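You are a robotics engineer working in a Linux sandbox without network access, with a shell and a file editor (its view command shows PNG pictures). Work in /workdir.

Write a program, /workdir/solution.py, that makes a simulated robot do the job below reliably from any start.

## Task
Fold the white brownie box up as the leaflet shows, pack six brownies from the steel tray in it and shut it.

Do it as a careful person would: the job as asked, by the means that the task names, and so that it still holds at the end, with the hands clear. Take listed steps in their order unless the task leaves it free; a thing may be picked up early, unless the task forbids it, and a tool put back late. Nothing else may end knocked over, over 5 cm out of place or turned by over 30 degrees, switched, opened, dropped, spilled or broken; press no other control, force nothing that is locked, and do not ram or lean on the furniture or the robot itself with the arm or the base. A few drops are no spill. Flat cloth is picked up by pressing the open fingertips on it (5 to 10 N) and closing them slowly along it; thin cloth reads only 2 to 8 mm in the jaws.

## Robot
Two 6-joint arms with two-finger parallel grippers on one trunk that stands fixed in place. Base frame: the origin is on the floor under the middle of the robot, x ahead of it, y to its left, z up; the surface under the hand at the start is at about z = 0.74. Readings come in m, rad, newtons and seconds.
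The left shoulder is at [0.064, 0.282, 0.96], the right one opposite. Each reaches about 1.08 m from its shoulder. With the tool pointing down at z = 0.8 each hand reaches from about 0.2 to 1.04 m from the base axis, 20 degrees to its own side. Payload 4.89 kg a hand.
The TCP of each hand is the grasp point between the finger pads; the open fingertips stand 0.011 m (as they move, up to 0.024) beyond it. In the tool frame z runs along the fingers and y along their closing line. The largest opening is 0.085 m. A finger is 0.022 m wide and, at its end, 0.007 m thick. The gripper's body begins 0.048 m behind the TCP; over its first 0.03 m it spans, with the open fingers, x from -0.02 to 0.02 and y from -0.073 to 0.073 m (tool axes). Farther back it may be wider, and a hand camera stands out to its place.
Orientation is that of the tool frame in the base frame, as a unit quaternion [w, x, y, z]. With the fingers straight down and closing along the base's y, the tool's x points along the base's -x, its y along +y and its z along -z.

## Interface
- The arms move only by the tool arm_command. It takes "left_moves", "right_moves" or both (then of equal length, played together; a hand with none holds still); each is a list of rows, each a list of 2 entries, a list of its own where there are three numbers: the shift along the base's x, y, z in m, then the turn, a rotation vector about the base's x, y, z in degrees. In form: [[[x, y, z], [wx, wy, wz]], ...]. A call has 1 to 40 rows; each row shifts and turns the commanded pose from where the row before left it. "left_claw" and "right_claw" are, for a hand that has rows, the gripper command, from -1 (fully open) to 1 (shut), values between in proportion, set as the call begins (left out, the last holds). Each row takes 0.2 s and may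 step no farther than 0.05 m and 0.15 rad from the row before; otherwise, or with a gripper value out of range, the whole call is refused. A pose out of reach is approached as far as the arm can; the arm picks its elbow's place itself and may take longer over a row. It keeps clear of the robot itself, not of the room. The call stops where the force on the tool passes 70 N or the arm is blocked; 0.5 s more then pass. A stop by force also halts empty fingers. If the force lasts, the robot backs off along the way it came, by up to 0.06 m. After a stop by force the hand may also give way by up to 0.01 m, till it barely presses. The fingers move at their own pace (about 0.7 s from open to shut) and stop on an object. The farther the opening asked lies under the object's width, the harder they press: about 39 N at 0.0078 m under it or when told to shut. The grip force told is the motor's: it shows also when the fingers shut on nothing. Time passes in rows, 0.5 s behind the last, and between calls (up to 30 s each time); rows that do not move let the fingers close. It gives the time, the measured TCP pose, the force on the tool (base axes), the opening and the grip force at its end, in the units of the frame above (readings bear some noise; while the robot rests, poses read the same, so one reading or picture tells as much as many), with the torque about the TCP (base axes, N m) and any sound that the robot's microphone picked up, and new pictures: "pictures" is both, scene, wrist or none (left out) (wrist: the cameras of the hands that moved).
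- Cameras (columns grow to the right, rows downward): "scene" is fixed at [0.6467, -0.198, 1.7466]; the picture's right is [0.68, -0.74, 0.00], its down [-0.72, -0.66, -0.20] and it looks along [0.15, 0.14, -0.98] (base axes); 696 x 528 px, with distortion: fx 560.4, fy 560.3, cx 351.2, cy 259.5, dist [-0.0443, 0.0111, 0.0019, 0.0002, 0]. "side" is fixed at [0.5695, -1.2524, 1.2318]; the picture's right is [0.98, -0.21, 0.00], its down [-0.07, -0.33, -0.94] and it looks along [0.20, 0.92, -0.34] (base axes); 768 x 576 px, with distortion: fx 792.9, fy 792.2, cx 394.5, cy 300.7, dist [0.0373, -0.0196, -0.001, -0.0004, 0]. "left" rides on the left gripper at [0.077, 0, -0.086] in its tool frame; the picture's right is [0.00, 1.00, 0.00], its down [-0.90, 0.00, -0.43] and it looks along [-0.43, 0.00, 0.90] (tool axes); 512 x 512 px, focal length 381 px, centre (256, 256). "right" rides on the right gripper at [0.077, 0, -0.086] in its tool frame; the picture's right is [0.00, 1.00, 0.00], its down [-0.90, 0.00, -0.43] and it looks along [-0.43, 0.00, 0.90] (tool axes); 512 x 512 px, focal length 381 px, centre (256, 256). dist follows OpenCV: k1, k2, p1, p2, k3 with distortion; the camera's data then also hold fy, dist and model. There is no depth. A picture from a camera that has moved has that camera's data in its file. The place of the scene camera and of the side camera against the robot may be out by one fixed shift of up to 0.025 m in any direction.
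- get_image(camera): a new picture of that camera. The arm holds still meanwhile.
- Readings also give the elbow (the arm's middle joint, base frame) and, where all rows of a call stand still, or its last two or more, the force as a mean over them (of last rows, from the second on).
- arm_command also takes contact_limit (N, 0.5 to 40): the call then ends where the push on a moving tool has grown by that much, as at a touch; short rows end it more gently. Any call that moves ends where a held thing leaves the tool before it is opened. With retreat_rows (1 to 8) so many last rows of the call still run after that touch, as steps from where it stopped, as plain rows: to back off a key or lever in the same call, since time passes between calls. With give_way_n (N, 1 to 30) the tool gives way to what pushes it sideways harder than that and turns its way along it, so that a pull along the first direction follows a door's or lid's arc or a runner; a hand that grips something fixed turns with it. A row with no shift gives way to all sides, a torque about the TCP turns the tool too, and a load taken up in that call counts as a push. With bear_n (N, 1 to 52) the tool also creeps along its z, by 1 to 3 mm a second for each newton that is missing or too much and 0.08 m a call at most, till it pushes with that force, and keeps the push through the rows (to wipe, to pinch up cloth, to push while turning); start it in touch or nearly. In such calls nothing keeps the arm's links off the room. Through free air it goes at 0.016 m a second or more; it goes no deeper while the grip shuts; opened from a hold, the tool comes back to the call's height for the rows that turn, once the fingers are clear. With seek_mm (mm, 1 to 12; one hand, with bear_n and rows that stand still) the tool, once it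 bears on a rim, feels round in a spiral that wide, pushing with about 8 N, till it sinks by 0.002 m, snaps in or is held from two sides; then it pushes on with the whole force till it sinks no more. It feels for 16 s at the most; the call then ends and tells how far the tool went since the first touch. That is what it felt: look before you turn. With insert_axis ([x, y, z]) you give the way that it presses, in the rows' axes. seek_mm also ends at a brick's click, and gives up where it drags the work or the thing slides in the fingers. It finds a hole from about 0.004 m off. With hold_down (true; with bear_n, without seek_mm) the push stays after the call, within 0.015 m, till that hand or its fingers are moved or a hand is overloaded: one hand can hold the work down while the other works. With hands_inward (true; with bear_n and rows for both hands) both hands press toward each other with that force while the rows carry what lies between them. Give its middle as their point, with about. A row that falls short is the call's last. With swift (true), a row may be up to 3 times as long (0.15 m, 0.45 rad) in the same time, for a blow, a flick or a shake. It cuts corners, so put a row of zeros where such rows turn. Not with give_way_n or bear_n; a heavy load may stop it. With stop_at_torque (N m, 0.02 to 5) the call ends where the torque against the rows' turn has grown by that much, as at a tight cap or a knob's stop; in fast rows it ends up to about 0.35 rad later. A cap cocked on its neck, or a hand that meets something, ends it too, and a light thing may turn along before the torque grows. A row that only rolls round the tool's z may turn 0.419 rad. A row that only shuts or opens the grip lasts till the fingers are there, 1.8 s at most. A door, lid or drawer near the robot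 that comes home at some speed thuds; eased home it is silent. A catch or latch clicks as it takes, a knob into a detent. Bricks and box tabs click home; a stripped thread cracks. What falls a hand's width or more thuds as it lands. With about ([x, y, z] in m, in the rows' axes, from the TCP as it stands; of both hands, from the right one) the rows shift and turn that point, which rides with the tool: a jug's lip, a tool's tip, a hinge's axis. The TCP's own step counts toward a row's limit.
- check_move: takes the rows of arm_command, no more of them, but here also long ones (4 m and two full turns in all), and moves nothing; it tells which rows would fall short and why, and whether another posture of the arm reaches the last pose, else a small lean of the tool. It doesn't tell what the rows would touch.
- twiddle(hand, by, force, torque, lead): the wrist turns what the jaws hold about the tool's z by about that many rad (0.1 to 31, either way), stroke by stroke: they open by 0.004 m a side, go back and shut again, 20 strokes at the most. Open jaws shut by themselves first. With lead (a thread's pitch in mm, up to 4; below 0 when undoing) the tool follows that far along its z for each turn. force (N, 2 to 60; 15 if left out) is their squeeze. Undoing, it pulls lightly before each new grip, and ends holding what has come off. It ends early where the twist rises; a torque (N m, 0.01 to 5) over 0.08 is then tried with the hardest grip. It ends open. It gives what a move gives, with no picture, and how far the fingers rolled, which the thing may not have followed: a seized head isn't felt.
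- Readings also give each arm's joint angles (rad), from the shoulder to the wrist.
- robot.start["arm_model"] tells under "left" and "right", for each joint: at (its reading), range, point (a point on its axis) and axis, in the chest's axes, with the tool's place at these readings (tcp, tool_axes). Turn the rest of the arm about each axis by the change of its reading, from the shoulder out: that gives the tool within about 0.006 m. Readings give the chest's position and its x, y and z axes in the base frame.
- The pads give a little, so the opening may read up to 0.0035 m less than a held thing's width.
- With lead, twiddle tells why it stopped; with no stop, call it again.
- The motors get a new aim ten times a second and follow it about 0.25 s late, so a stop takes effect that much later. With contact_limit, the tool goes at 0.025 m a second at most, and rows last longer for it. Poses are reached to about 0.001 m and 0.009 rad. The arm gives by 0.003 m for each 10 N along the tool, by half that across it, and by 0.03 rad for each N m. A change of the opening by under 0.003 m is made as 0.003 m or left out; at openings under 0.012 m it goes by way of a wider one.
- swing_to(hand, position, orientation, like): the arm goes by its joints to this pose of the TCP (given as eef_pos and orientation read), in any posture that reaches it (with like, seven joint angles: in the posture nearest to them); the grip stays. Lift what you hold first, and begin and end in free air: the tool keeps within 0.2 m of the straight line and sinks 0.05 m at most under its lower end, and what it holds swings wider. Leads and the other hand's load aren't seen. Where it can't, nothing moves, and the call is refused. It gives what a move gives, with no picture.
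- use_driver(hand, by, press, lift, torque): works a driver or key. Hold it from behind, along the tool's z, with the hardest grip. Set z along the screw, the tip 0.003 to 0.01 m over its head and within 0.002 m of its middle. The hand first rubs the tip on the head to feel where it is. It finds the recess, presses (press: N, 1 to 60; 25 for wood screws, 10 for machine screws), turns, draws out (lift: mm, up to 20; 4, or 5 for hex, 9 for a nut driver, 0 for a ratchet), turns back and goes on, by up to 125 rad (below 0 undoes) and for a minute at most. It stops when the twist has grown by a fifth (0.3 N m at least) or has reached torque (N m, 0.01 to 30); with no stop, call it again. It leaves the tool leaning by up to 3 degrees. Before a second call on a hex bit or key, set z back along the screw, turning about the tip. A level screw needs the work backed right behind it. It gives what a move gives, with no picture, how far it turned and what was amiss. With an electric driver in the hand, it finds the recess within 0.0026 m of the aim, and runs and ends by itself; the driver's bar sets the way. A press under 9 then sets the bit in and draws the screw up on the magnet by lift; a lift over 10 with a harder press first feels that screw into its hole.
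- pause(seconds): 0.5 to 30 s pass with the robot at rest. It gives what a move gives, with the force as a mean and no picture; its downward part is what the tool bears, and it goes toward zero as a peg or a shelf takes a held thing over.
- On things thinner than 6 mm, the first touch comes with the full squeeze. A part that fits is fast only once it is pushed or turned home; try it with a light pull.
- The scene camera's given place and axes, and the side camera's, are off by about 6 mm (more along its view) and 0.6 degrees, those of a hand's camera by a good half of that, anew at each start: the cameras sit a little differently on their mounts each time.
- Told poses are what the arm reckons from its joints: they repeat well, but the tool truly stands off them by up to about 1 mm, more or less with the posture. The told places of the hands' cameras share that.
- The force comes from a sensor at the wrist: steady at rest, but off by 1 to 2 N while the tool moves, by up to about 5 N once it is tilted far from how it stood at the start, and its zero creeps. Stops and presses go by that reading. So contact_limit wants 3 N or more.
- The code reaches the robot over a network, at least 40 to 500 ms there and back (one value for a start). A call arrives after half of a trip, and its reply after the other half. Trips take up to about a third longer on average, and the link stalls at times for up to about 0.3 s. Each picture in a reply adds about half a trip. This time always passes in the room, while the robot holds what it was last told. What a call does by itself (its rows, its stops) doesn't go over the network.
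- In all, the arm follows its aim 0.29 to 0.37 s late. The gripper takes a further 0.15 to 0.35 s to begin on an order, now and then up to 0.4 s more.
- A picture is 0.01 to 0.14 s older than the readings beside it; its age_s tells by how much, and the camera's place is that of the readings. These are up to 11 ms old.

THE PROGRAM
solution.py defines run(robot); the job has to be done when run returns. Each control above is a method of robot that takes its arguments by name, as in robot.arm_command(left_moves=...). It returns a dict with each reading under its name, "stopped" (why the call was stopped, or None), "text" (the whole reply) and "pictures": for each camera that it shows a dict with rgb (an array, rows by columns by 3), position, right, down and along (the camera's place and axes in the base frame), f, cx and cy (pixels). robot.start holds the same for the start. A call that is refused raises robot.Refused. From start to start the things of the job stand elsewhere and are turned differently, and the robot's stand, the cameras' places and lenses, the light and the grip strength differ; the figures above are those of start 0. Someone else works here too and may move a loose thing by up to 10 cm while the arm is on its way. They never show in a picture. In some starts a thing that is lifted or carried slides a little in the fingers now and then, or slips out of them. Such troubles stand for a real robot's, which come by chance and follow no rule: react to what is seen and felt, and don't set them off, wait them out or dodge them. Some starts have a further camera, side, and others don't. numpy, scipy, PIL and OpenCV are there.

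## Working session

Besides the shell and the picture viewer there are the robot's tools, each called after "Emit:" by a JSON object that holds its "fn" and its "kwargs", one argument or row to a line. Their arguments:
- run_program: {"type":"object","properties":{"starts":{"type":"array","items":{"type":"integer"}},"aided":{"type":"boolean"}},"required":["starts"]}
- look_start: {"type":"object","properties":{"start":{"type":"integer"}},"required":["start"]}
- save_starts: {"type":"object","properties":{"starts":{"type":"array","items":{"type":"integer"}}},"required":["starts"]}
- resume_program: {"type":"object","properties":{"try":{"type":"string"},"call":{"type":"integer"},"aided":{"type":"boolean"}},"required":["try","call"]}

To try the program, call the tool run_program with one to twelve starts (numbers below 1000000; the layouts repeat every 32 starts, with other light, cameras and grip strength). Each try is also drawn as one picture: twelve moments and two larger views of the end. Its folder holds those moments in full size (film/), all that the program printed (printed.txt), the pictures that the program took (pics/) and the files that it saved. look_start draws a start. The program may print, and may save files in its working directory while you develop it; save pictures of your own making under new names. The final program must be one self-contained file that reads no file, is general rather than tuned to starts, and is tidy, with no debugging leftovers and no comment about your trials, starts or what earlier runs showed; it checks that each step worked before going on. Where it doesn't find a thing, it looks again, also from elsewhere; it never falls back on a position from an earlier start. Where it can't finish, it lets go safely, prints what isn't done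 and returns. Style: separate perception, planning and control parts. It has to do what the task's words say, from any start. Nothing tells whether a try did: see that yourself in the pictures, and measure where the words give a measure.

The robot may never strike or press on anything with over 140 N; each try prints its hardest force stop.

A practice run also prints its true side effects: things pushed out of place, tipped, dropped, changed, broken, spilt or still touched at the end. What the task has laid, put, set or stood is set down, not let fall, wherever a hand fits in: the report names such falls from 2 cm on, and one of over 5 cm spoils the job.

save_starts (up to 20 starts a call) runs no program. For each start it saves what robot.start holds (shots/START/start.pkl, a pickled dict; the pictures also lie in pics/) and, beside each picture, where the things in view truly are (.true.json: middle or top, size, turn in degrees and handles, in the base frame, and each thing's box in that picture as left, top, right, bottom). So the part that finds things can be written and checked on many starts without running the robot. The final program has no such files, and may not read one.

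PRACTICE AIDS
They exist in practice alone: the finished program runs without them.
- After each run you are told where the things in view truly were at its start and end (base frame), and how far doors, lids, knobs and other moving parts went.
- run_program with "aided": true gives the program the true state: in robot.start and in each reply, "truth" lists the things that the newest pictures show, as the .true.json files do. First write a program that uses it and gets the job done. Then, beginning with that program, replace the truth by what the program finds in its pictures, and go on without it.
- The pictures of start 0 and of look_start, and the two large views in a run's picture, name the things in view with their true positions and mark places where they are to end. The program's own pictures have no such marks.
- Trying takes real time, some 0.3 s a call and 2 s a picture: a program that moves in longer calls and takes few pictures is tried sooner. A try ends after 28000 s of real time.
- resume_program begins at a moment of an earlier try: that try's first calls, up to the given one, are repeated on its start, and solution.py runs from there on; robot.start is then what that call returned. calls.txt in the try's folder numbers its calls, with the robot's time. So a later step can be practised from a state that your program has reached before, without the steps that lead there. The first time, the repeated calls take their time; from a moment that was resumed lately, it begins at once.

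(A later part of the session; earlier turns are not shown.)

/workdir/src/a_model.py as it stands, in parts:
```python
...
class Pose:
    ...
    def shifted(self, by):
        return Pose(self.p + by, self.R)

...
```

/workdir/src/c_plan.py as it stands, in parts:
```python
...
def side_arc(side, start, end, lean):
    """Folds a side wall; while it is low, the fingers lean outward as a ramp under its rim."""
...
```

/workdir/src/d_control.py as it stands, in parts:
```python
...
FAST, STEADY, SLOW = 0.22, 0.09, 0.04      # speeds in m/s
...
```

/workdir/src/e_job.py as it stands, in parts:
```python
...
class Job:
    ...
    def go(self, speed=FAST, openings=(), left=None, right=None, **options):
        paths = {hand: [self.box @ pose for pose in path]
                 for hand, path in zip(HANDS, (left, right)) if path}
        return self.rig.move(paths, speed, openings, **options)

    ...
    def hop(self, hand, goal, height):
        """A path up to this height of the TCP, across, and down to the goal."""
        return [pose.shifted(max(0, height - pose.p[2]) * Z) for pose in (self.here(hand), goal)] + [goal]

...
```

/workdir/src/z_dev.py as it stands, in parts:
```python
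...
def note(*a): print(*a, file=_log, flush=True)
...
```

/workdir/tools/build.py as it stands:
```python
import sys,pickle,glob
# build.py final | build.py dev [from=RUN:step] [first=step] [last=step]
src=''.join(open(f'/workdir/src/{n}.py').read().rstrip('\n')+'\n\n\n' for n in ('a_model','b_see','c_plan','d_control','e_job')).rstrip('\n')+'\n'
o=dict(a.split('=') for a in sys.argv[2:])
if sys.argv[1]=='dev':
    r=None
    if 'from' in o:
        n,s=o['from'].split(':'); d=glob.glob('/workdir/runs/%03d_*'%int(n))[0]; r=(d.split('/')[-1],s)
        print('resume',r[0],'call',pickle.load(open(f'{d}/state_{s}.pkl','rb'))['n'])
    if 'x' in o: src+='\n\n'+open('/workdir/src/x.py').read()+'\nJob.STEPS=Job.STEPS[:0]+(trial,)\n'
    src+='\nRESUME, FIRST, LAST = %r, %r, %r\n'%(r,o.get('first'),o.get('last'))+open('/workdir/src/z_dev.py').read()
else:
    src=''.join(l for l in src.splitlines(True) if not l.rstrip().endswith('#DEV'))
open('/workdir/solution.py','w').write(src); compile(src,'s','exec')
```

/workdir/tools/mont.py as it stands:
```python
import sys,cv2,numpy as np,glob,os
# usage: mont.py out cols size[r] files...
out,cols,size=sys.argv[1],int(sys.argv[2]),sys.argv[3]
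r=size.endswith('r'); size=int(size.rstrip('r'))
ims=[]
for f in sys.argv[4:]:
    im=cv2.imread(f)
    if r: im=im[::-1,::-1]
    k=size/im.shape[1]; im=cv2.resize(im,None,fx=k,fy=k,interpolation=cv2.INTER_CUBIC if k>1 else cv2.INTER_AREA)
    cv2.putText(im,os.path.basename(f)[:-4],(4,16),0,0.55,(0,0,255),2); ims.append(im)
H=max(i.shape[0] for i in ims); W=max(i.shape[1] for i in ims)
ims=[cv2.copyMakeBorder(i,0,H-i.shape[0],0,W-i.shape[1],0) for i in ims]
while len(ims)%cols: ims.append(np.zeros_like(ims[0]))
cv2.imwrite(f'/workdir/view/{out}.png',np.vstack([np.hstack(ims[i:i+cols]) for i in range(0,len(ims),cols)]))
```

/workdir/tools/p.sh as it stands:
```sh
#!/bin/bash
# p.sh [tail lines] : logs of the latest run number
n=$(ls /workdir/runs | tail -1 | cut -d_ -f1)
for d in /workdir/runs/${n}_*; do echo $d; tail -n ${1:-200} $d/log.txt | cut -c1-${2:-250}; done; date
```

Emit:
{"fn": "run_program", "kwargs": {
  "starts": [3,8,30,26],
  "aided": true
}}

```text
start 3: the program ran to its end; ended at 15 s after 10 calls; force stops 0; side effects: none; picture: runs/038_start3/film.png
truly, at the start (base frame, m): white brownie box middle [0.819, -0.061, 0.741], turned 172.0 degrees; brownie middle [0.91, 0.233, 0.753], turned -93.0 degrees; white brownie box inside top [0.818, -0.063, 0.743], turned 172.0 degrees; brownie middle [0.977, 0.226, 0.753], turned -96.0 degrees; brownie middle [0.842, 0.241, 0.753], turned -99.0 degrees; brownie middle [0.836, 0.181, 0.753], turned -96.0 degrees; brownie middle [0.903, 0.174, 0.753], turned -99.0 degrees; brownie middle [0.971, 0.166, 0.753], turned -93.0 degrees; white brownie box right lid wing middle [0.686, -0.28, 0.741], turned to 0.0 degrees (shut 90.0, open 0.0); white brownie box right back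 ear middle [0.691, -0.163, 0.741], turned to 0.0 degrees (shut 90.0, open 0.0); white brownie box lid middle [0.788, -0.291, 0.741], turned to 0.0 degrees (shut 90.0, open 0.0); white brownie box back wall middle [0.803, -0.179, 0.741], turned to -0.0 degrees (shut 90.0, open 0.0); white brownie box right side middle [0.707, -0.046, 0.741], turned to -0.0 degrees (shut 90.0, open 0.0); white brownie box lid flap middle [0.774, -0.398, 0.741], turned to 0.0 degrees (shut 90.0, open 0.0); white brownie box left lid wing middle [0.889, -0.308, 0.741], turned to 0.0 degrees (shut 90.0, open 0.0); white brownie box left back ear middle [0.915, -0.193, 0.741], turned to 0.0 degrees (shut 90.0, open 0.0)
truly, at the end (base frame, m): white brownie box middle [0.819, -0.061, 0.741], turned 172.0 degrees; brownie middle [0.91, 0.233, 0.753], turned -93.0 degrees; white brownie box inside top [0.818, -0.063, 0.743], turned 172.0 degrees; brownie middle [0.977, 0.226, 0.753], turned -96.0 degrees; brownie middle [0.842, 0.241, 0.753], turned -99.0 degrees; brownie middle [0.836, 0.181, 0.753], turned -96.0 degrees; brownie middle [0.903, 0.174, 0.753], turned -99.0 degrees; brownie middle [0.971, 0.166, 0.753], turned -93.0 degrees; white brownie box right back ear middle [0.691, -0.163, 0.741], turned to 0.0 degrees (shut 90.0, open 0.0); white brownie box right side middle [0.707, -0.046, 0.741], turned to -0.0 degrees (shut 90.0, open 0.0); white brownie box right lid wing middle [0.686, -0.28, 0.741], turned to 0.0 degrees (shut 90.0, open 0.0); white brownie box back wall middle [0.803, -0.179, 0.741], turned to -0.0 degrees (shut 90.0, open 0.0); white brownie box right front ear middle [0.722, 0.07, 0.741], turned to -0.0 degrees (shut 90.0, open 0.0); white brownie box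 lid middle [0.788, -0.291, 0.741], turned to 0.0 degrees (shut 90.0, open 0.0); steel tray middle [0.906, 0.203, 0.745], turned -96.0 degrees; white brownie box front wall middle [0.834, 0.056, 0.741], turned to -0.0 degrees (shut 90.0, open 0.0)
truly, parts that move: white brownie box right lid wing turns from 90 (shut) to 0 (open) degrees: 0 at the start, 0 to 0 on the way, 0 at the end; white brownie box right back ear turns from 90 (shut) to 0 (open) degrees: 0 at the start, 0 to 0 on the way, 0 at the end; white brownie box lid turns from 90 (shut) to 0 (open) degrees: 0 at the start, 0 to 0 on the way, 0 at the end; white brownie box back wall turns from 90 (shut) to 0 (open) degrees: -0 at the start, -0 to -0 on the way, -0 at the end; white brownie box right side turns from 90 (shut) to 0 (open) degrees: -0 at the start, -0 to -0 on the way, -0 at the end; white brownie box lid flap turns from 90 (shut) to 0 (open) degrees: 0 at the start, 0 to 0 on the way, 0 at the end; white brownie box left lid wing turns from 90 (shut) to 0 (open) degrees: 0 at the start, 0 to 0 on the way, 0 at the end; white brownie box left back ear turns from 90 (shut) to 0 (open) degrees: 0 at the start, 0 to 0 on the way, 0 at the end

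start 8: the program ran to its end; ended at 211 s after 108 calls; force stops 1, the hardest at 83 N; side effects: brownie box is still touched; brownie box roll is still touched; brownie box inner is still touched; picture: runs/038_start8/film.png
truly, at the start (base frame, m): white brownie box middle [0.774, -0.285, 0.741], turned -156.0 degrees; brownie middle [0.768, 0.06, 0.753], turned 167.0 degrees; white brownie box inside top [0.774, -0.287, 0.743], turned -156.0 degrees; brownie middle [0.692, 0.01, 0.753], turned 167.0 degrees; brownie middle [0.75, -0.006, 0.753], turned 164.0 degrees; brownie middle [0.728, 0.141, 0.753], turned 164.0 degrees; brownie middle [0.786, 0.125, 0.753], turned 161.0 degrees; brownie middle [0.71, 0.076, 0.753], turned 161.0 degrees; white brownie box right side middle [0.67, -0.331, 0.741], turned to -0.0 degrees (shut 90.0, open 0.0); white brownie box right back ear middle [0.717, -0.438, 0.741], turned to 0.0 degrees (shut 90.0, open 0.0); white brownie box back wall middle [0.821, -0.394, 0.741], turned to -0.0 degrees (shut 90.0, open 0.0); white brownie box right front ear middle [0.623, -0.223, 0.741], turned to -0.0 degrees (shut 90.0, open 0.0); white brownie box front wall middle [0.726, -0.177, 0.741], turned to -0.0 degrees (shut 90.0, open 0.0); white brownie box left side middle [0.877, -0.24, 0.741], turned to -0.0 degrees (shut 90.0, open 0.0); white brownie box wall top middle [0.714, -0.15, 0.741], turned to -0.0 degrees (shut 90.0, open 0.0); white brownie box left back ear middle [0.924, -0.348, 0.741], turned to 0.0 degrees (shut 90.0, open 0.0)
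truly, at the end (base frame, m): white brownie box middle [0.636, -0.298, 0.741], turned 179.0 degrees; brownie middle [0.768, 0.06, 0.753], turned 167.0 degrees; white brownie box inside top [0.636, -0.3, 0.743], turned 179.0 degrees; brownie middle [0.692, 0.01, 0.753], turned 167.0 degrees; brownie middle [0.75, -0.006, 0.753], turned 164.0 degrees; brownie middle [0.728, 0.141, 0.753], turned 164.0 degrees; brownie middle [0.786, 0.125, 0.753], turned 161.0 degrees; brownie middle [0.71, 0.076, 0.753], turned 161.0 degrees; white brownie box inner wall middle [0.637, -0.25, 0.798], turned to 19.6 degrees (shut 90.0, open 0.0); white brownie box wall top middle [0.637, -0.221, 0.795], turned to 55.2 degrees (shut 90.0, open 0.0); white brownie box back wall middle [0.635, -0.416, 0.742], turned to 0.2 degrees (shut 90.0, open 0.0); white brownie box front wall middle [0.637, -0.212, 0.768], turned to 101.9 degrees (shut 90.0, open 0.0); white brownie box left back ear middle [0.701, -0.39, 0.775], turned to 84.3 degrees (shut 90.0, open 0.0); white brownie box left front ear middle [0.718, -0.237, 0.771], turned to 153.5 degrees (shut 90.0, open 0.0); white brownie box left side middle [0.73, -0.299, 0.767], turned to 74.2 degrees (shut 90.0, open 0.0); white brownie box right back ear middle [0.522, -0.414, 0.741], turned to 0.0 degrees (shut 90.0, open 0.0)
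truly, parts that move: white brownie box right side turns from 90 (shut) to 0 (open) degrees: -0 at the start, -0.1 to 0.1 on the way, -0.1 at the end; white brownie box right back ear turns from 90 (shut) to 0 (open) degrees: 0 at the start, 0 to 0 on the way, 0 at the end; white brownie box back wall turns from 90 (shut) to 0 (open) degrees: -0 at the start, -0 to 0.3 on the way, 0.2 at the end; white brownie box right front ear turns from 90 (shut) to 0 (open) degrees: -0 at the start, -0 to -0 on the way, 0 at the end; white brownie box front wall turns from 90 (shut) to 0 (open) degrees: -0 at the start, -0.8 to 103.9 on the way, 101.9 at the end; white brownie box left side turns from 90 (shut) to 0 (open) degrees: -0 at the start, -0 to 152.6 on the way, 74.2 at the end; white brownie box wall top turns from 90 (shut) to 0 (open) degrees: -0 at the start, -0.1 to 55.2 on the way, 55.2 at the end; white brownie box left back ear turns from 90 (shut) to 0 (open) degrees: 0 at the start, -45.2 to 155.2 on the way, 84.3 at the end

start 30: the program ran to its end; ended at 255 s after 115 calls; force stops 0; side effects: none; picture: runs/038_start30/film.png
truly, at the start (base frame, m): white brownie box middle [0.775, -0.167, 0.741], turned 170.0 degrees; brownie middle [0.889, 0.134, 0.753], turned -91.0 degrees; white brownie box inside top [0.775, -0.169, 0.743], turned 170.0 degrees; brownie middle [0.884, 0.074, 0.753], turned -97.0 degrees; brownie middle [0.821, 0.139, 0.753], turned -97.0 degrees; brownie middle [0.952, 0.069, 0.753], turned -91.0 degrees; brownie middle [0.956, 0.129, 0.753], turned -94.0 degrees; brownie middle [0.816, 0.079, 0.753], turned -94.0 degrees; white brownie box right side middle [0.664, -0.147, 0.741], turned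 to -0.0 degrees (shut 90.0, open 0.0); white brownie box right back ear middle [0.643, -0.263, 0.741], turned to 0.0 degrees (shut 90.0, open 0.0); white brownie box right front ear middle [0.685, -0.032, 0.741], turned to -0.0 degrees (shut 90.0, open 0.0); white brownie box right lid wing middle [0.633, -0.38, 0.741], turned to 0.0 degrees (shut 90.0, open 0.0); white brownie box back wall middle [0.754, -0.284, 0.741], turned to -0.0 degrees (shut 90.0, open 0.0); white brownie box front wall middle [0.797, -0.051, 0.741], turned to -0.0 degrees (shut 90.0, open 0.0); white brownie box wall top middle [0.802, -0.022, 0.741], turned to -0.0 degrees (shut 90.0, open 0.0); white brownie box lid middle [0.734, -0.395, 0.741], turned to 0.0 degrees (shut 90.0, open 0.0)
truly, at the end (base frame, m): white brownie box middle [0.72, -0.121, 0.742], turned -165.0 degrees; brownie middle [0.889, 0.134, 0.753], turned -91.0 degrees; white brownie box inside top [0.72, -0.123, 0.743], turned -165.0 degrees; brownie middle [0.884, 0.074, 0.753], turned -97.0 degrees; brownie middle [0.821, 0.139, 0.753], turned -97.0 degrees; brownie middle [0.952, 0.069, 0.753], turned -91.0 degrees; brownie middle [0.956, 0.129, 0.753], turned -94.0 degrees; brownie middle [0.816, 0.079, 0.753], turned -94.0 degrees; white brownie box inner wall middle [0.693, -0.022, 0.803], turned to 70.2 degrees (shut 90.0, open 0.0); white brownie box wall top middle [0.687, -0.001, 0.787], turned to 27.8 degrees (shut 90.0, open 0.0); white brownie box front wall middle [0.692, -0.017, 0.762], turned to 51.8 degrees (shut 90.0, open 0.0); white brownie box right front ear middle [0.639, -0.051, 0.77], turned to 88.0 degrees (shut 90.0, open 0.0); white brownie box left front ear middle [0.757, -0.018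, 0.773], turned to 86.9 degrees (shut 90.0, open 0.0); white brownie box right side middle [0.634, -0.144, 0.768], turned to 86.1 degrees (shut 90.0, open 0.0); white brownie box left side middle [0.808, -0.098, 0.768], turned to 79.9 degrees (shut 90.0, open 0.0); white brownie box right back ear middle [0.686, -0.225, 0.77], turned to 84.5 degrees (shut 90.0, open 0.0)
truly, parts that move: white brownie box right side turns from 90 (shut) to 0 (open) degrees: -0 at the start, -0 to 161.2 on the way, 86.1 at the end; white brownie box right back ear turns from 90 (shut) to 0 (open) degrees: 0 at the start, -77.2 to 155.9 on the way, 84.5 at the end; white brownie box right front ear turns from 90 (shut) to 0 (open) degrees: -0 at the start, -77.2 to 157.6 on the way, 88 at the end; white brownie box right lid wing turns from 90 (shut) to 0 (open) degrees: 0 at the start, 0 to 0 on the way, -0 at the end; white brownie box back wall turns from 90 (shut) to 0 (open) degrees: -0 at the start, -0.7 to 0.2 on the way, 0 at the end; white brownie box front wall turns from 90 (shut) to 0 (open) degrees: -0 at the start, -0.9 to 91.2 on the way, 51.8 at the end; white brownie box wall top turns from 90 (shut) to 0 (open) degrees: -0 at the start, -0.1 to 58.3 on the way, 27.8 at the end; white brownie box lid turns from 90 (shut) to 0 (open) degrees: 0 at the start, 0 to 6.6 on the way, 6.6 at the end

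start 26: the program ran to its end; ended at 213 s after 113 calls; force stops 0; side effects: brownie box front is still touched; brownie box inner is still touched; picture: runs/038_start26/film.png
truly, at the start (base frame, m): white brownie box middle [0.759, -0.096, 0.741], turned 145.0 degrees; brownie middle [0.729, 0.199, 0.753], turned -95.0 degrees; white brownie box inside top [0.758, -0.097, 0.743], turned 145.0 degrees; brownie middle [0.661, 0.202, 0.753], turned -92.0 degrees; brownie middle [0.799, 0.256, 0.753], turned -92.0 degrees; brownie middle [0.797, 0.196, 0.753], turned -89.0 degrees; brownie middle [0.663, 0.262, 0.753], turned -95.0 degrees; brownie middle [0.731, 0.259, 0.753], turned -89.0 degrees; white brownie box right back ear middle [0.599, -0.128, 0.741], turned to 0.0 degrees (shut 90.0, open 0.0); white brownie box right side middle [0.666, -0.031, 0.741], turned to 0.0 degrees (shut 90.0, open 0.0); white brownie box right lid wing middle [0.54, -0.229, 0.741], turned to 0.0 degrees (shut 90.0, open 0.0); white brownie box back wall middle [0.691, -0.193, 0.741], turned to -0.0 degrees (shut 90.0, open 0.0); white brownie box lid middle [0.626, -0.286, 0.741], turned to -0.0 degrees (shut 90.0, open 0.0); white brownie box right front ear middle [0.733, 0.065, 0.741], turned to -0.0 degrees (shut 90.0, open 0.0); steel tray middle [0.73, 0.229, 0.745], turned -92.0 degrees; white brownie box front wall middle [0.827, 0.001, 0.741], turned to -0.0 degrees (shut 90.0, open 0.0)
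truly, at the end (base frame, m): white brownie box middle [0.667, 0.034, 0.783], turned -166.0 degrees; brownie middle [0.729, 0.199, 0.753], turned -95.0 degrees; white brownie box inside top [0.667, 0.032, 0.784], turned -166.0 degrees; brownie middle [0.661, 0.202, 0.753], turned -92.0 degrees; brownie middle [0.799, 0.256, 0.753], turned -92.0 degrees; brownie middle [0.797, 0.196, 0.753], turned -89.0 degrees; brownie middle [0.663, 0.262, 0.753], turned -95.0 degrees; brownie middle [0.731, 0.259, 0.753], turned -89.0 degrees; white brownie box wall top middle [0.646, 0.116, 0.849], turned to 37.9 degrees (shut 90.0, open 0.0); white brownie box front wall middle [0.645, 0.12, 0.82], turned to 87.9 degrees (shut 90.0, open 0.0); white brownie box inner wall middle [0.65, 0.101, 0.829], turned to 107.9 degrees (shut 90.0, open 0.0); white brownie box right front ear middle [0.59, 0.102, 0.821], turned to 89.4 degrees (shut 90.0, open 0.0); white brownie box left front ear middle [0.703, 0.131, 0.82], turned to 89.4 degrees (shut 90.0, open 0.0); white brownie box right side middle [0.583, 0.01, 0.81], turned to 87.5 degrees (shut 90.0, open 0.0); white brownie box left side middle [0.753, 0.053, 0.809], turned to 87.5 degrees (shut 90.0, open 0.0); steel tray middle [0.73, 0.229, 0.745], turned -92.0 degrees
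truly, parts that move: white brownie box right back ear turns from 90 (shut) to 0 (open) degrees: 0 at the start, -76.7 to 155.5 on the way, 83.7 at the end; white brownie box right side turns from 90 (shut) to 0 (open) degrees: 0 at the start, 0 to 161.1 on the way, 87.5 at the end; white brownie box right lid wing turns from 90 (shut) to 0 (open) degrees: 0 at the start, 0 to 0 on the way, 0 at the end; white brownie box back wall turns from 90 (shut) to 0 (open) degrees: -0 at the start, -0.9 to 0.2 on the way, -0.6 at the end; white brownie box lid turns from 90 (shut) to 0 (open) degrees: -0 at the start, -0 to 2.8 on the way, 2.8 at the end; white brownie box right front ear turns from 90 (shut) to 0 (open) degrees: -0 at the start, -76.7 to 159.6 on the way, 89.4 at the end; white brownie box front wall turns from 90 (shut) to 0 (open) degrees: -0 at the start, -0.8 to 91.1 on the way, 87.9 at the end; white brownie box left back ear turns from 90 (shut) to 0 (open) degrees: 0 at the start, -29.2 to 156.7 on the way, 84.3 at the end
```

```bash
cd /workdir && cat > tools/s.sh <<'EOF'
#!/bin/bash
# s.sh [run] : short summary
n=${1:-$(ls /workdir/runs | tail -1 | cut -d_ -f1)}
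for d in /workdir/runs/${n}_*; do echo "$(basename $d) $(grep '^==' $d/log.txt | tail -1)"; grep '   fold' $d/log.txt | sed -E 's/   fold (.)[a-z]* ?(.?)[a-z]* ?([a-z]?)[a-z]* (-?[0-9]+) \(0?(.*)\) true (-?[0-9]*).*/\1\2\3 \4\/\6(\5)/' | tr '\n' ' '; echo; grep -E "stopped|reach|heard|Failure|Error|RETRY" $d/log.txt | grep -v "held thing" | cut -c1-${2:-200}; cat $d/printed.txt | head -5; tail -1 $d/log.txt | tr -d "',"; done; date
EOF
chmod +x tools/s.sh; tools/s.sh
```

```text
038_start26 == lock_front_wall after call 94 real 294
fs 79/77(.44) ns 91/83(.60) fs 79/77(.48) ns 92/83(.54) fs 79/78(.71) nbe 86/84(.54) fbe 86/84(.81) ns 84/84(.79) fs 78/78(.90) nfe 85/86(.66) ffe 84/85(.79) 
    raise Failure("the box is lost from sight")
<run_path>.Failure: the box is lost from sight
real 349 {nbe: 84 ns: 88 nlw: 0 bw: -1 lid: 3 nfe: 89 fw: 88 fbe: 84 flw: 0 fs: 88 lf: 0 wt: 38 iw: 108 ffe: 89}
038_start3 == survey after call 0 real 0

    raise Failure("the edge of the table is not in sight")
<run_path>.Failure: the edge of the table is not in sight
real 17 {nlw: 0 nbe: 0 lid: 0 bw: 0 ns: 0 lf: 0 flw: 0 fbe: 0 nfe: 0 fs: 0 fw: 0}
038_start30 == lock_front_wall after call 94 real 332
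fs 80/79(.49) ns 85/85(.36) fs 81/79(.49) ns 92/85(.59) fs 78/79(.76) nbe 86/85(.59) fbe 88/86(.80) ns 92/86(.49) fs 80/79(.90) nfe 85/88(.43) ffe 87/86(.77) 
    raise Failure("the box is lost from sight")
<run_path>.Failure: the box is lost from sight
real 400 {ns: 86 nbe: 84 nfe: 88 nlw: 0 bw: 0 fw: 52 wt: 28 lid: 7 fbe: 87 fs: 80 flw: 0 lf: 0 iw: 70 ffe: 87}
038_start8 == lock_front_wall after call 100 real 306
fs 83/81(.61) ns 2/0(.61) fs 83/81(.61) ns 86/-0(.10) fs 82/81(.78) nbe -2/0(.43) fbe 85/84(.76) ns 86/-0(.30) fs 82/82(.89) nfe 83/0(.19) ffe 86/86(.76) 
#56 108s raise_near_side R(-165 -48 126.4) F(-0 -1 -0) w0.0 B(1 1 0 y0 t0) right hand out of reach, approached as far as the arm can: row 7 (row 7: the arm would meet the robot's body; short by 0.022 
#57 110s raise_near_side R(-156 -46 45.7) F(-1 -1 0) w0.0 right hand out of reach, approached as far as the arm can: row 5 (row 5: the arm would meet the robot's body; short by 0.005 m and 0.0 rad)
#106 210s lock_front_wall L(-9 64 79.7) F(-4 3 9) w35.3 g3 r:F(-2 1 9) fw=102 stops so far: 1, the hardest at 83 N stopped in row 3 (left hand): the force on the tool passed its limit at 83 N (the rea
    raise Failure(f"an arm was stopped: {stopped}")
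<run_path>.Failure: an arm was stopped: stopped in row 3 (left hand): the force on the tool passed its limit at 83 N (the readings are from after the stop); the commanded pose is now the measured one
real 326 {ns: 0 nbe: 0 bw: 0 nfe: 0 fw: 102 fs: 74 wt: 55 fbe: 84 nlw: 0 lid: 0 flw: 0 lf: 0 iw: 20 ffe: 154}
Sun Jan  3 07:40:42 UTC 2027
```

```bash
cd /workdir && for s in 26 30; do sed -n '/== raise_front_wall/,/locate/p' runs/038_start$s/log.txt | cut -c1-150; done; sed -n '/== lock_front_wall/,/locate/p' runs/028*/log.txt | cut -c1-150; python3 tools/mont.py a 4 300 runs/038_start3/pics/*_right.png
```

```text
== raise_front_wall after call 86 real 266
#87 174s raise_front_wall R(5 -62 44.2) F(0 -0 1) w0.0 B(-1 1 1 y0 t0)
#88 175s pin R(5 -72 42.6) F(0 -0 0) w0.0
#89 176s pin R(5 -72 30.9) F(1 -0 1) w0.0
#90 178s pin R(5 -72 23.8) F(-9 -1 27) w0.0 B(-1 1 0 y0 t0)
#91 180s raise_front_wall L(7 201 41.0) F(0 -1 1) w0.0 B(-1 1 0 y1 t0)
#92 182s raise_front_wall L(-65 239 13.0) F(-0 -1 1) w0.0
#93 183s raise_front_wall L(-64 240 -17.6) F(0 -1 1) w0.0 B(0 1 0 y1 t0)
#94 187s raise_front_wall L(-21 113 110.2) F(-1 1 1) w0.0 nfe=89 fw=84 wt=7 iw=6
== lock_front_wall after call 94 real 294
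#95 189s lock_front_wall L(-9 117 99.3) F(-0 1 1) w56.0 r:F(-5 -1 30) nfe=97 fw=91 wt=10 iw=8 ffe=93
#96 191s lock_front_wall L(-10 83 66.5) F(-2 0 9) w57.9 g3 wt=18 iw=73
#97 193s lock_front_wall L(-10 77 67.2) F(-2 4 12) w45.6 g5 nfe=94 iw=88
#98 195s lock_front_wall L(-10 75 64.0) F(-5 4 16) w41.9 g8 B(1 1 0 y1 t0) iw=99
#99 196s lock_front_wall L(-10 76 62.1) F(-7 6 25) w35.5 g12 nfe=92 wt=23 iw=104 ffe=92
#100 198s lock_front_wall L(-10 75 43.9) F(-7 6 30) w40.8 g19 nfe=90 fw=89 wt=34 iw=111 ffe=90
#101 199s lock_front_wall l:F(-1 0 1) R(5 -72 41.2) F(1 -1 -0) w0.0 B(0 0 0 y1 t0) stopped in row 3 (left hand): the held thing left the tool
#102 200s lock_front_wall R(4 -73 44.6) F(0 -1 0) w0.0 B(0 0 1 y1 t0) iw=113
#103 204s lock_front_wall L(-11 75 31.0) F(-0 -0 -0) w9.1 g17 B(-1 -13 4 y1 t0) wt=58 iw=121
#104 205s lock_front_wall L(-11 87 31.0) F(-0 -0 0) w30.7 g2 B(-1 9 1 y1 t0) wt=42 iw=111
#105 207s lock_front_wall L(-3 212 97.1) F(0 -1 0) w30.4 g6 B(29 129 41 y15 t8) lid=3 fw=88 wt=38 iw=107
#106 208s locate R(5 -61 94.9) F(1 -0 0) w0.0 B(30 128 42 y15 t7)
== raise_front_wall after call 86 real 297
#87 202s raise_front_wall R(6 -62 44.9) F(-0 -0 1) w0.0 B(-1 0 1 y0 t0)
#88 203s pin R(5 -72 42.9) F(-0 -0 2) w0.0
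#89 205s pin R(5 -72 31.5) F(0 -0 2) w0.0
#90 207s pin R(5 -72 24.5) F(-8 0 28) w0.0 B(-1 0 0 y0 t0)
#91 210s raise_front_wall L(9 200 38.4) F(-2 -2 -3) w0.0 B(0 0 0 y0 t0)
#92 211s raise_front_wall L(-63 239 27.8) F(-2 -2 -2) w0.0
#93 213s raise_front_wall L(-62 239 -2.7) F(-2 -2 -2) w0.0
#94 217s raise_front_wall L(-20 112 125.3) F(-2 1 -2) w0.0 fw=82 wt=7 iw=6
== lock_front_wall after call 94 real 332
#95 219s lock_front_wall L(-10 117 98.4) F(-1 0 -2) w55.5 B(1 0 0 y0 t0) nfe=91 fw=90 wt=9 ffe=91
#96 222s lock_front_wall L(-9 82 66.1) F(-2 0 5) w57.2 g2 nfe=104 wt=33 iw=58 ffe=96
#97 223s lock_front_wall L(-10 76 66.2) F(0 -0 6) w45.6 g3 nfe=98 wt=27 iw=80 ffe=93
#98 226s lock_front_wall L(-9 75 60.7) F(-1 2 1) w38.0 g5 nfe=91 wt=29 iw=94 ffe=92 stopped in row 3 (left hand): the held thing left the tool
#99 227s lock_front_wall L(-10 74 57.7) F(-0 -1 5) w38.0 g1 wt=31
#100 230s lock_front_wall L(-9 76 53.5) F(0 0 6) w32.8 g3 r:F(-3 0 29) wt=34 iw=104
#101 231s lock_front_wall L(-10 75 31.4) F(-0 2 5) w34.0 g5 wt=36 iw=112 ffe=90
#102 233s lock_front_wall R(5 -72 43.0) F(-0 -1 1) w0.0 B(1 -1 0 y0 t0)
#103 235s lock_front_wall R(7 -73 44.6) F(-0 -0 2) w0.0
#104 239s lock_front_wall L(-10 76 28.5) F(-1 -1 -1) w9.2 g15 B(1 -13 2 y0 t0) wt=58 iw=121
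#105 240s lock_front_wall L(-10 88 28.9) F(-0 -1 0) w30.8 g1 B(1 10 1 y0 t0) fw=89 wt=43 iw=110
#106 243s lock_front_wall L(-4 212 96.3) F(-3 -2 -4) w34.0 g15 B(27 129 49 y13 t7) wt=40 lid=7 iw=108
#107 246s locate R(7 -61 95.6) F(0 -0 2) w0.0 B(37 99 1 y15 t0) nfe=88 fw=52 wt=28 iw=71 ffe=87 stopped in row 2 (left hand): the held thing left the 
== lock_front_wall after call 115 real 30
#116 205s lock_front_wall L(-9 117 99.8) F(-1 -1 -2) w56.4 r:F(-4 1 29) B(0 1 0 y0 t0) nbe=84 ns=90 fbe=84 fs=90 fw=90 nfe=90 wt=10 iw=8 ffe=92
#117 207s lock_front_wall L(-10 82 63.2) F(1 -0 2) w56.8 g1 B(1 1 0 y0 t0) wt=78 iw=12
#118 209s lock_front_wall L(-10 77 60.8) F(2 -1 2) w44.5 g1 wt=95
#119 210s lock_front_wall L(-10 77 57.5) F(-1 2 7) w36.4 g2 wt=98 iw=25
#120 211s lock_front_wall L(-10 78 52.9) F(-0 3 8) w31.6 g3 iw=38
#121 212s lock_front_wall L(-10 76 28.5) F(-0 -0 3) w35.2 g2 iw=52
#122 214s lock_front_wall R(5 -73 32.8) F(0 1 -1) w0.0 ffe=90
#123 216s lock_front_wall L(-9 76 28.8) F(-0 0 3) w9.2 g13 B(1 -13 1 y0 t0) wt=71 iw=109
#124 218s lock_front_wall L(-10 89 27.7) F(0 0 0) w30.4 B(1 0 1 y0 t0) wt=78 iw=101
#125 221s lock_front_wall L(-3 211 97.5) F(0 -2 -1) w30.4
#126 222s locate R(5 -60 94.6) F(0 0 -1) w0.0
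```

View /workdir/view/a.png

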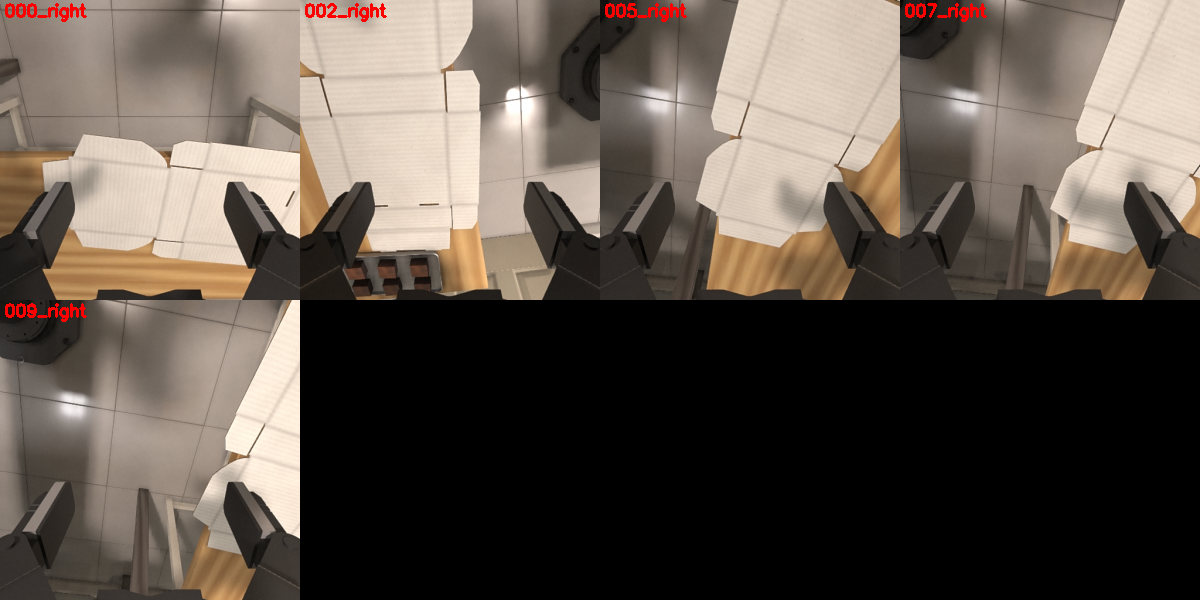

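```bash
cd /workdir && grep -l crease_side runs/0[12]*/log.txt; f=$(grep -l crease_side runs/0[12]*/log.txt | tail -1); grep -E "crease_side|raise_(far|near)" $f | cut -c1-130; for s in 26 30; do echo; grep -E "crease_side|raise_(far|near)" runs/038_start$s/log.txt | cut -c1-130; done; sed -n '/== fold_ears/,$p' runs/022*/log.txt | grep -E " (ns|fs)=" | cut -c1-130
```

```text
runs/022_start19/log.txt
== raise_far_side after call 40 real 0
#41 79s raise_far_side L(-118 72 41.6) F(0 -2 -1) w0.0 R(163 -45 48.6) F(1 0 0) w0.0 B(-1 0 0 y0 t0)
#42 81s raise_far_side L(-112 71 11.9) F(-1 -3 -0) w0.0 R(163 -44 29.3) F(0 0 -0) w0.0 B(-3 0 14 y0 t16)
#43 83s raise_far_side L(-110 72 32.2) F(-0 -2 -2) w0.0 R(142 -45 29.7) F(1 0 -0) w0.0 B(-8 1 8 y1 t10)
#48 92s raise_far_side R(66 -44 54.7) F(5 1 3) w0.0 B(-3 0 0 y0 t0) fs=135
#49 93s crease_side R(62 -44 50.6) F(5 -0 12) w0.0 fbe=-17 fs=143 ffe=-17
#50 94s crease_side R(60 -44 47.8) F(5 -0 18) w0.0 fbe=-31 fs=148 ffe=-31
#51 95s crease_side R(57 -44 42.0) F(2 -0 15) w0.0 fbe=-64 fs=157 ffe=-64
#52 96s crease_side R(56 -44 39.7) F(4 -1 19) w0.0 fbe=-77 fs=161 ffe=-77
#53 98s crease_side R(56 -44 39.2) F(2 -1 27) w0.0 fbe=-79 ffe=-79
#56 100s crease_side R(107 -45 59.5) F(0 -0 0) w0.0 fbe=-40 fs=91 ffe=-40
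== raise_near_side after call 59 real 51
#60 108s raise_near_side R(-180 -45 -13.2) F(-0 1 0) w0.0 B(0 1 0 y0 t0)
#61 112s raise_near_side R(-67 -45 53.3) F(-8 -0 5) w0.0 B(2 1 0 y0 t0) nbe=-6 ns=138 nfe=-6
#62 114s crease_side R(-62 -45 48.3) F(-11 -2 14) w0.0 nbe=-27 ns=147 nfe=-27
#63 115s crease_side R(-58 -45 42.8) F(-8 -2 13) w0.0 nbe=-59 ns=156 nfe=-59
#64 116s crease_side R(-57 -45 39.8) F(-10 -2 16) w0.0 nbe=-76 ns=160 nfe=-76
#65 117s crease_side R(-57 -45 39.0) F(-14 -1 24) w0.0 B(2 1 0 y1 t0) nbe=-79 nfe=-79
#66 118s crease_side R(-56 -45 38.6) F(-20 -3 35) w0.0 ns=162
#69 121s crease_side R(-108 -45 59.2) F(0 -0 1) w0.0 B(3 1 0 y1 t0) nbe=-42 ns=92 nfe=-42

== raise_far_side after call 36 real 91
#37 72s raise_far_side L(-118 72 43.1) F(0 -1 1) w0.0 R(161 -45 48.9) F(1 -1 0) w0.0 B(-1 1 0 y0 t0)
#38 73s raise_far_side L(-112 72 11.8) F(0 -0 2) w0.0 R(162 -45 28.9) F(1 -1 0) w0.0 B(-4 1 15 y0 t17)
#39 75s raise_far_side L(-110 71 31.9) F(1 -1 0) w0.0 R(139 -45 29.0) F(1 -1 -0) w0.0 B(-11 1 7 y2 t10)
#44 84s raise_far_side R(65 -45 54.2) F(3 0 4) w0.0 B(-8 1 0 y-1 t0) fs=131
#45 86s crease_side R(58 -44 45.0) F(5 -2 29) w0.0 fbe=-29 fs=148 ffe=-29
#46 88s crease_side R(107 -45 59.2) F(0 -0 -0) w0.0 fbe=-20 fs=78 ffe=-20
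== raise_near_side after call 49 real 134
#50 96s raise_near_side R(-179 -44 -12.7) F(-0 1 0) w0.0 B(-1 1 0 y0 t0)
#51 100s raise_near_side l:F(-2 -1 28) R(-66 -45 53.1) F(-8 0 5) w0.0 B(1 1 0 y1 t0) nbe=-6 ns=138 nfe=-6
#52 102s crease_side R(-55 -45 38.9) F(-10 -2 23) w0.0 B(3 1 0 y2 t0) nbe=-77 ns=161 nfe=-77
#53 105s crease_side R(-107 -46 58.1) F(1 -1 -0) w0.0 nbe=-37 ns=83 nfe=-37

== raise_far_side after call 36 real 87
#37 80s raise_far_side L(-118 71 42.1) F(-1 -1 -1) w0.0 R(160 -45 49.2) F(-0 -1 0) w0.0 B(-1 0 0 y0 t0)
#38 82s raise_far_side L(-113 72 11.8) F(-1 -2 -1) w0.0 R(161 -46 29.4) F(-1 -1 0) w0.0 B(-3 0 13 y0 t16)
#39 84s raise_far_side L(-110 71 31.4) F(-2 -1 -2) w0.0 R(138 -44 29.7) F(0 -1 -0) w0.0 B(-11 1 7 y1 t10)
#44 95s raise_far_side R(66 -45 54.3) F(3 1 5) w0.0 B(-9 -1 0 y-1 t0) fs=129
#45 97s crease_side R(59 -45 45.1) F(5 -0 27) w0.0 fbe=-27 fs=147 ffe=-27
#46 101s crease_side R(108 -45 58.3) F(-0 0 0) w0.0 fbe=-21 fs=79 ffe=-21
== raise_near_side after call 49 real 140
#50 110s raise_near_side R(-180 -45 -12.8) F(-0 1 1) w0.0 B(0 0 0 y0 t0)
#51 114s raise_near_side R(-67 -45 53.2) F(-8 0 5) w0.0 B(1 0 0 y0 t0) ns=138 nbe=-6 nfe=-6
#52 116s crease_side R(-56 -45 39.2) F(-12 -1 22) w0.0 B(3 0 0 y1 t0) ns=161 nbe=-77 nfe=-77
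#53 120s crease_side R(-107 -45 58.4) F(1 0 0) w0.0 ns=85 nbe=-38 nfe=-38
#76 134s fold_ears R(-79 -63 45.8) F(0 0 1) w18.5 nbe=156 ns=89
#92 164s fold_ears R(-90 90 47.9) F(-1 2 0) w65.7 ns=92 nfe=113
#100 181s fold_ears R(79 64 45.1) F(0 1 1) w18.5 fs=89 ffe=157
```

```bash
cd /workdir && cat > src/x.py <<'EOF'
def trial(self):
    arc = side_arc("near", -10, 120, 45)
    self.go(openings={"right": 0}, right=self.hop("right", arc[0].shifted(-0.03 * U), 0.11))
    self.go(STEADY, right=arc)
    for a, t in ((120, 0), (120, 10), (168, 0), (168, 5), (168, 0), (180, 0), (180, 5)):
        note(a, t)
        self.go(STEADY, right=side_arc("near", 110, min(a, 140), 0))
        if a > 140: self.go(SLOW, right=side_arc("near", 140, a, 0) + side_arc("near", a, a, 0))
        if t: self.rig.robot.pause(seconds=t)
        self.go(STEADY, right=side_arc("near", a, 50, 0))
EOF
python3 tools/build.py dev from=38:raise_near_side x=1; sed -i "s/glob.glob('\/workdir\/runs\/%03d_\*'%int(n))\[0\]/glob.glob('\/workdir\/runs\/%03d_start%s'%(int(n.split('_')[0]),(n.split('_')+['*'])[1]))[0]/" tools/build.py; python3 tools/build.py dev from=38_26:raise_near_side x=1
```

```text
resume 038_start26 call 49
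resume 038_start26 call 49
```

Emit:
{"fn": "resume_program", "kwargs": {
  "try": "038_start26",
  "call": 49,
  "aided": true
}}

```text
start 26: the program ran to its end; ended at 165 s after 24 calls; force stops 0; side effects: brownie box is still touched; picture: runs/039_start26/film.png
truly, at the start (base frame, m): white brownie box middle [0.759, -0.096, 0.741], turned 145.0 degrees; brownie middle [0.729, 0.199, 0.753], turned -95.0 degrees; white brownie box inside top [0.758, -0.097, 0.743], turned 145.0 degrees; brownie middle [0.661, 0.202, 0.753], turned -92.0 degrees; brownie middle [0.799, 0.256, 0.753], turned -92.0 degrees; brownie middle [0.797, 0.196, 0.753], turned -89.0 degrees; brownie middle [0.663, 0.262, 0.753], turned -95.0 degrees; brownie middle [0.731, 0.259, 0.753], turned -89.0 degrees; white brownie box right back ear middle [0.599, -0.128, 0.741], turned to 0.0 degrees (shut 90.0, open 0.0); white brownie box right side middle [0.666, -0.031, 0.741], turned to 0.0 degrees (shut 90.0, open 0.0); white brownie box right lid wing middle [0.54, -0.229, 0.741], turned to 0.0 degrees (shut 90.0, open 0.0); white brownie box back wall middle [0.691, -0.193, 0.741], turned to -0.0 degrees (shut 90.0, open 0.0); white brownie box lid middle [0.626, -0.286, 0.741], turned to -0.0 degrees (shut 90.0, open 0.0); white brownie box right front ear middle [0.733, 0.065, 0.741], turned to -0.0 degrees (shut 90.0, open 0.0); steel tray middle [0.73, 0.229, 0.745], turned -92.0 degrees; white brownie box front wall middle [0.827, 0.001, 0.741], turned to -0.0 degrees (shut 90.0, open 0.0)
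truly, at the end (base frame, m): white brownie box middle [0.638, -0.08, 0.741], turned -180.0 degrees; brownie middle [0.729, 0.199, 0.753], turned -95.0 degrees; white brownie box inside top [0.638, -0.081, 0.743], turned -180.0 degrees; brownie middle [0.661, 0.202, 0.753], turned -92.0 degrees; brownie middle [0.799, 0.256, 0.753], turned -92.0 degrees; brownie middle [0.797, 0.196, 0.753], turned -89.0 degrees; brownie middle [0.663, 0.262, 0.753], turned -95.0 degrees; brownie middle [0.731, 0.259, 0.753], turned -89.0 degrees; white brownie box front wall middle [0.637, 0.039, 0.742], turned to 0.1 degrees (shut 90.0, open 0.0); white brownie box right side middle [0.554, -0.08, 0.768], turned to 97.1 degrees (shut 90.0, open 0.0); white brownie box right back ear middle [0.534, -0.189, 0.77], turned to -45.2 degrees (shut 90.0, open 0.0); white brownie box wall top middle [0.637, 0.069, 0.742], turned to -0.0 degrees (shut 90.0, open 0.0); white brownie box left side middle [0.73, -0.079, 0.768], turned to 77.8 degrees (shut 90.0, open 0.0); white brownie box left front ear middle [0.739, 0.037, 0.765], turned to -20.2 degrees (shut 90.0, open 0.0); white brownie box inner wall middle [0.637, 0.098, 0.742], turned to -0.0 degrees (shut 90.0, open 0.0); white brownie box right front ear middle [0.533, 0.029, 0.77], turned to -45.2 degrees (shut 90.0, open 0.0)
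truly, parts that move: white brownie box right back ear turns from 90 (shut) to 0 (open) degrees: 0 at the start, -78.9 to 0 on the way, -45.2 at the end; white brownie box right side turns from 90 (shut) to 0 (open) degrees: 0 at the start, 0 to 162.3 on the way, 97.1 at the end; white brownie box right lid wing turns from 90 (shut) to 0 (open) degrees: 0 at the start, 0 to 0 on the way, 0 at the end; white brownie box back wall turns from 90 (shut) to 0 (open) degrees: -0 at the start, -0 to 0.1 on the way, 0 at the end; white brownie box lid turns from 90 (shut) to 0 (open) degrees: -0 at the start, -0 to -0 on the way, -0 at the end; white brownie box right front ear turns from 90 (shut) to 0 (open) degrees: -0 at the start, -78.9 to -0 on the way, -45.2 at the end; white brownie box front wall turns from 90 (shut) to 0 (open) degrees: -0 at the start, -0 to 0.5 on the way, 0.1 at the end; white brownie box left back ear turns from 90 (shut) to 0 (open) degrees: 0 at the start, -29.2 to 0.1 on the way, -20.2 at the end
```

```bash
cd /workdir && tools/p.sh 40 110
```

```text
/workdir/runs/039_start26
== trial after call 49 real 121
#50 96s trial l:F(-7 -3 30) R(-180 -45 -12.1) F(-0 1 -0) w0.0 B(-1 1 0 y0 t0) fbe=-20 fs=78 ffe=-20
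#51 100s trial R(-79 -45 60.9) F(-5 -0 -0) w0.0 B(1 1 0 y1 t0) ns=117
120 0
#52 101s trial R(-79 -45 61.4) F(-4 0 1) w0.0
#53 103s trial R(-132 -45 45.9) F(1 -0 0) w0.0 ns=61
120 10
#54 104s trial R(-79 -45 61.3) F(-4 0 -0) w0.0 ns=117
#56 118s trial l:F(-2 -2 30) R(-132 -45 46.5) F(1 -1 1) w0.0 ns=68
168 0
#57 120s trial R(-66 -45 53.0) F(-8 -2 5) w0.0 nbe=-5 ns=138 nfe=-5
#58 122s trial R(-56 -45 38.9) F(-10 -2 22) w0.0 B(3 1 0 y2 t0) nbe=-76 ns=161 nfe=-76
#59 125s trial R(-132 -45 46.6) F(1 -0 0) w0.0 nbe=-37 ns=84 nfe=-37
168 5
#60 127s trial R(-65 -45 52.0) F(-0 -1 3) w0.0 ns=139
#61 129s trial R(-57 -45 38.3) F(-12 -2 23) w0.0 nbe=-78 ns=161 nfe=-78
#63 138s trial R(-133 -45 46.5) F(1 -0 -0) w0.0 B(4 2 0 y2 t0) nbe=-44 ns=95 nfe=-44
168 0
#64 140s trial R(-65 -46 51.2) F(-1 0 2) w0.0 ns=139
#65 141s trial l:F(2 -2 28) R(-57 -44 38.3) F(-13 -4 23) w0.0 nbe=-79 ns=161 nfe=-79
#66 145s trial R(-132 -45 45.9) F(0 -0 0) w0.0 nbe=-45 ns=96 nfe=-45
180 0
#67 147s trial R(-65 -45 51.6) F(-1 -0 2) w0.0 ns=138
#68 149s trial R(-57 -45 37.3) F(-20 -4 43) w0.0 nbe=-79 ns=162 nfe=-79
#69 152s trial R(-132 -45 45.7) F(1 -0 0) w0.0 nbe=-45 ns=96 nfe=-45
180 5
#70 154s trial R(-65 -45 51.6) F(-0 0 2) w0.0 ns=138
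#71 156s trial R(-57 -45 37.1) F(-21 -4 44) w0.0 B(4 2 0 y3 t0) nbe=-79 ns=162 nfe=-79
#73 165s trial R(-132 -45 45.9) F(1 -0 0) w0.0 B(6 2 0 y3 t0) nbe=-45 ns=97 nfe=-45
== end after call 73
real 244 {'nbe': -45, 'ns': 97, 'nlw': 0, 'bw': 0, 'lid': 0, 'nfe': -45, 'fw': 0, 'fbe': -20, 'flw': 0, 'fs': 
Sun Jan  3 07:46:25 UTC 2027
```

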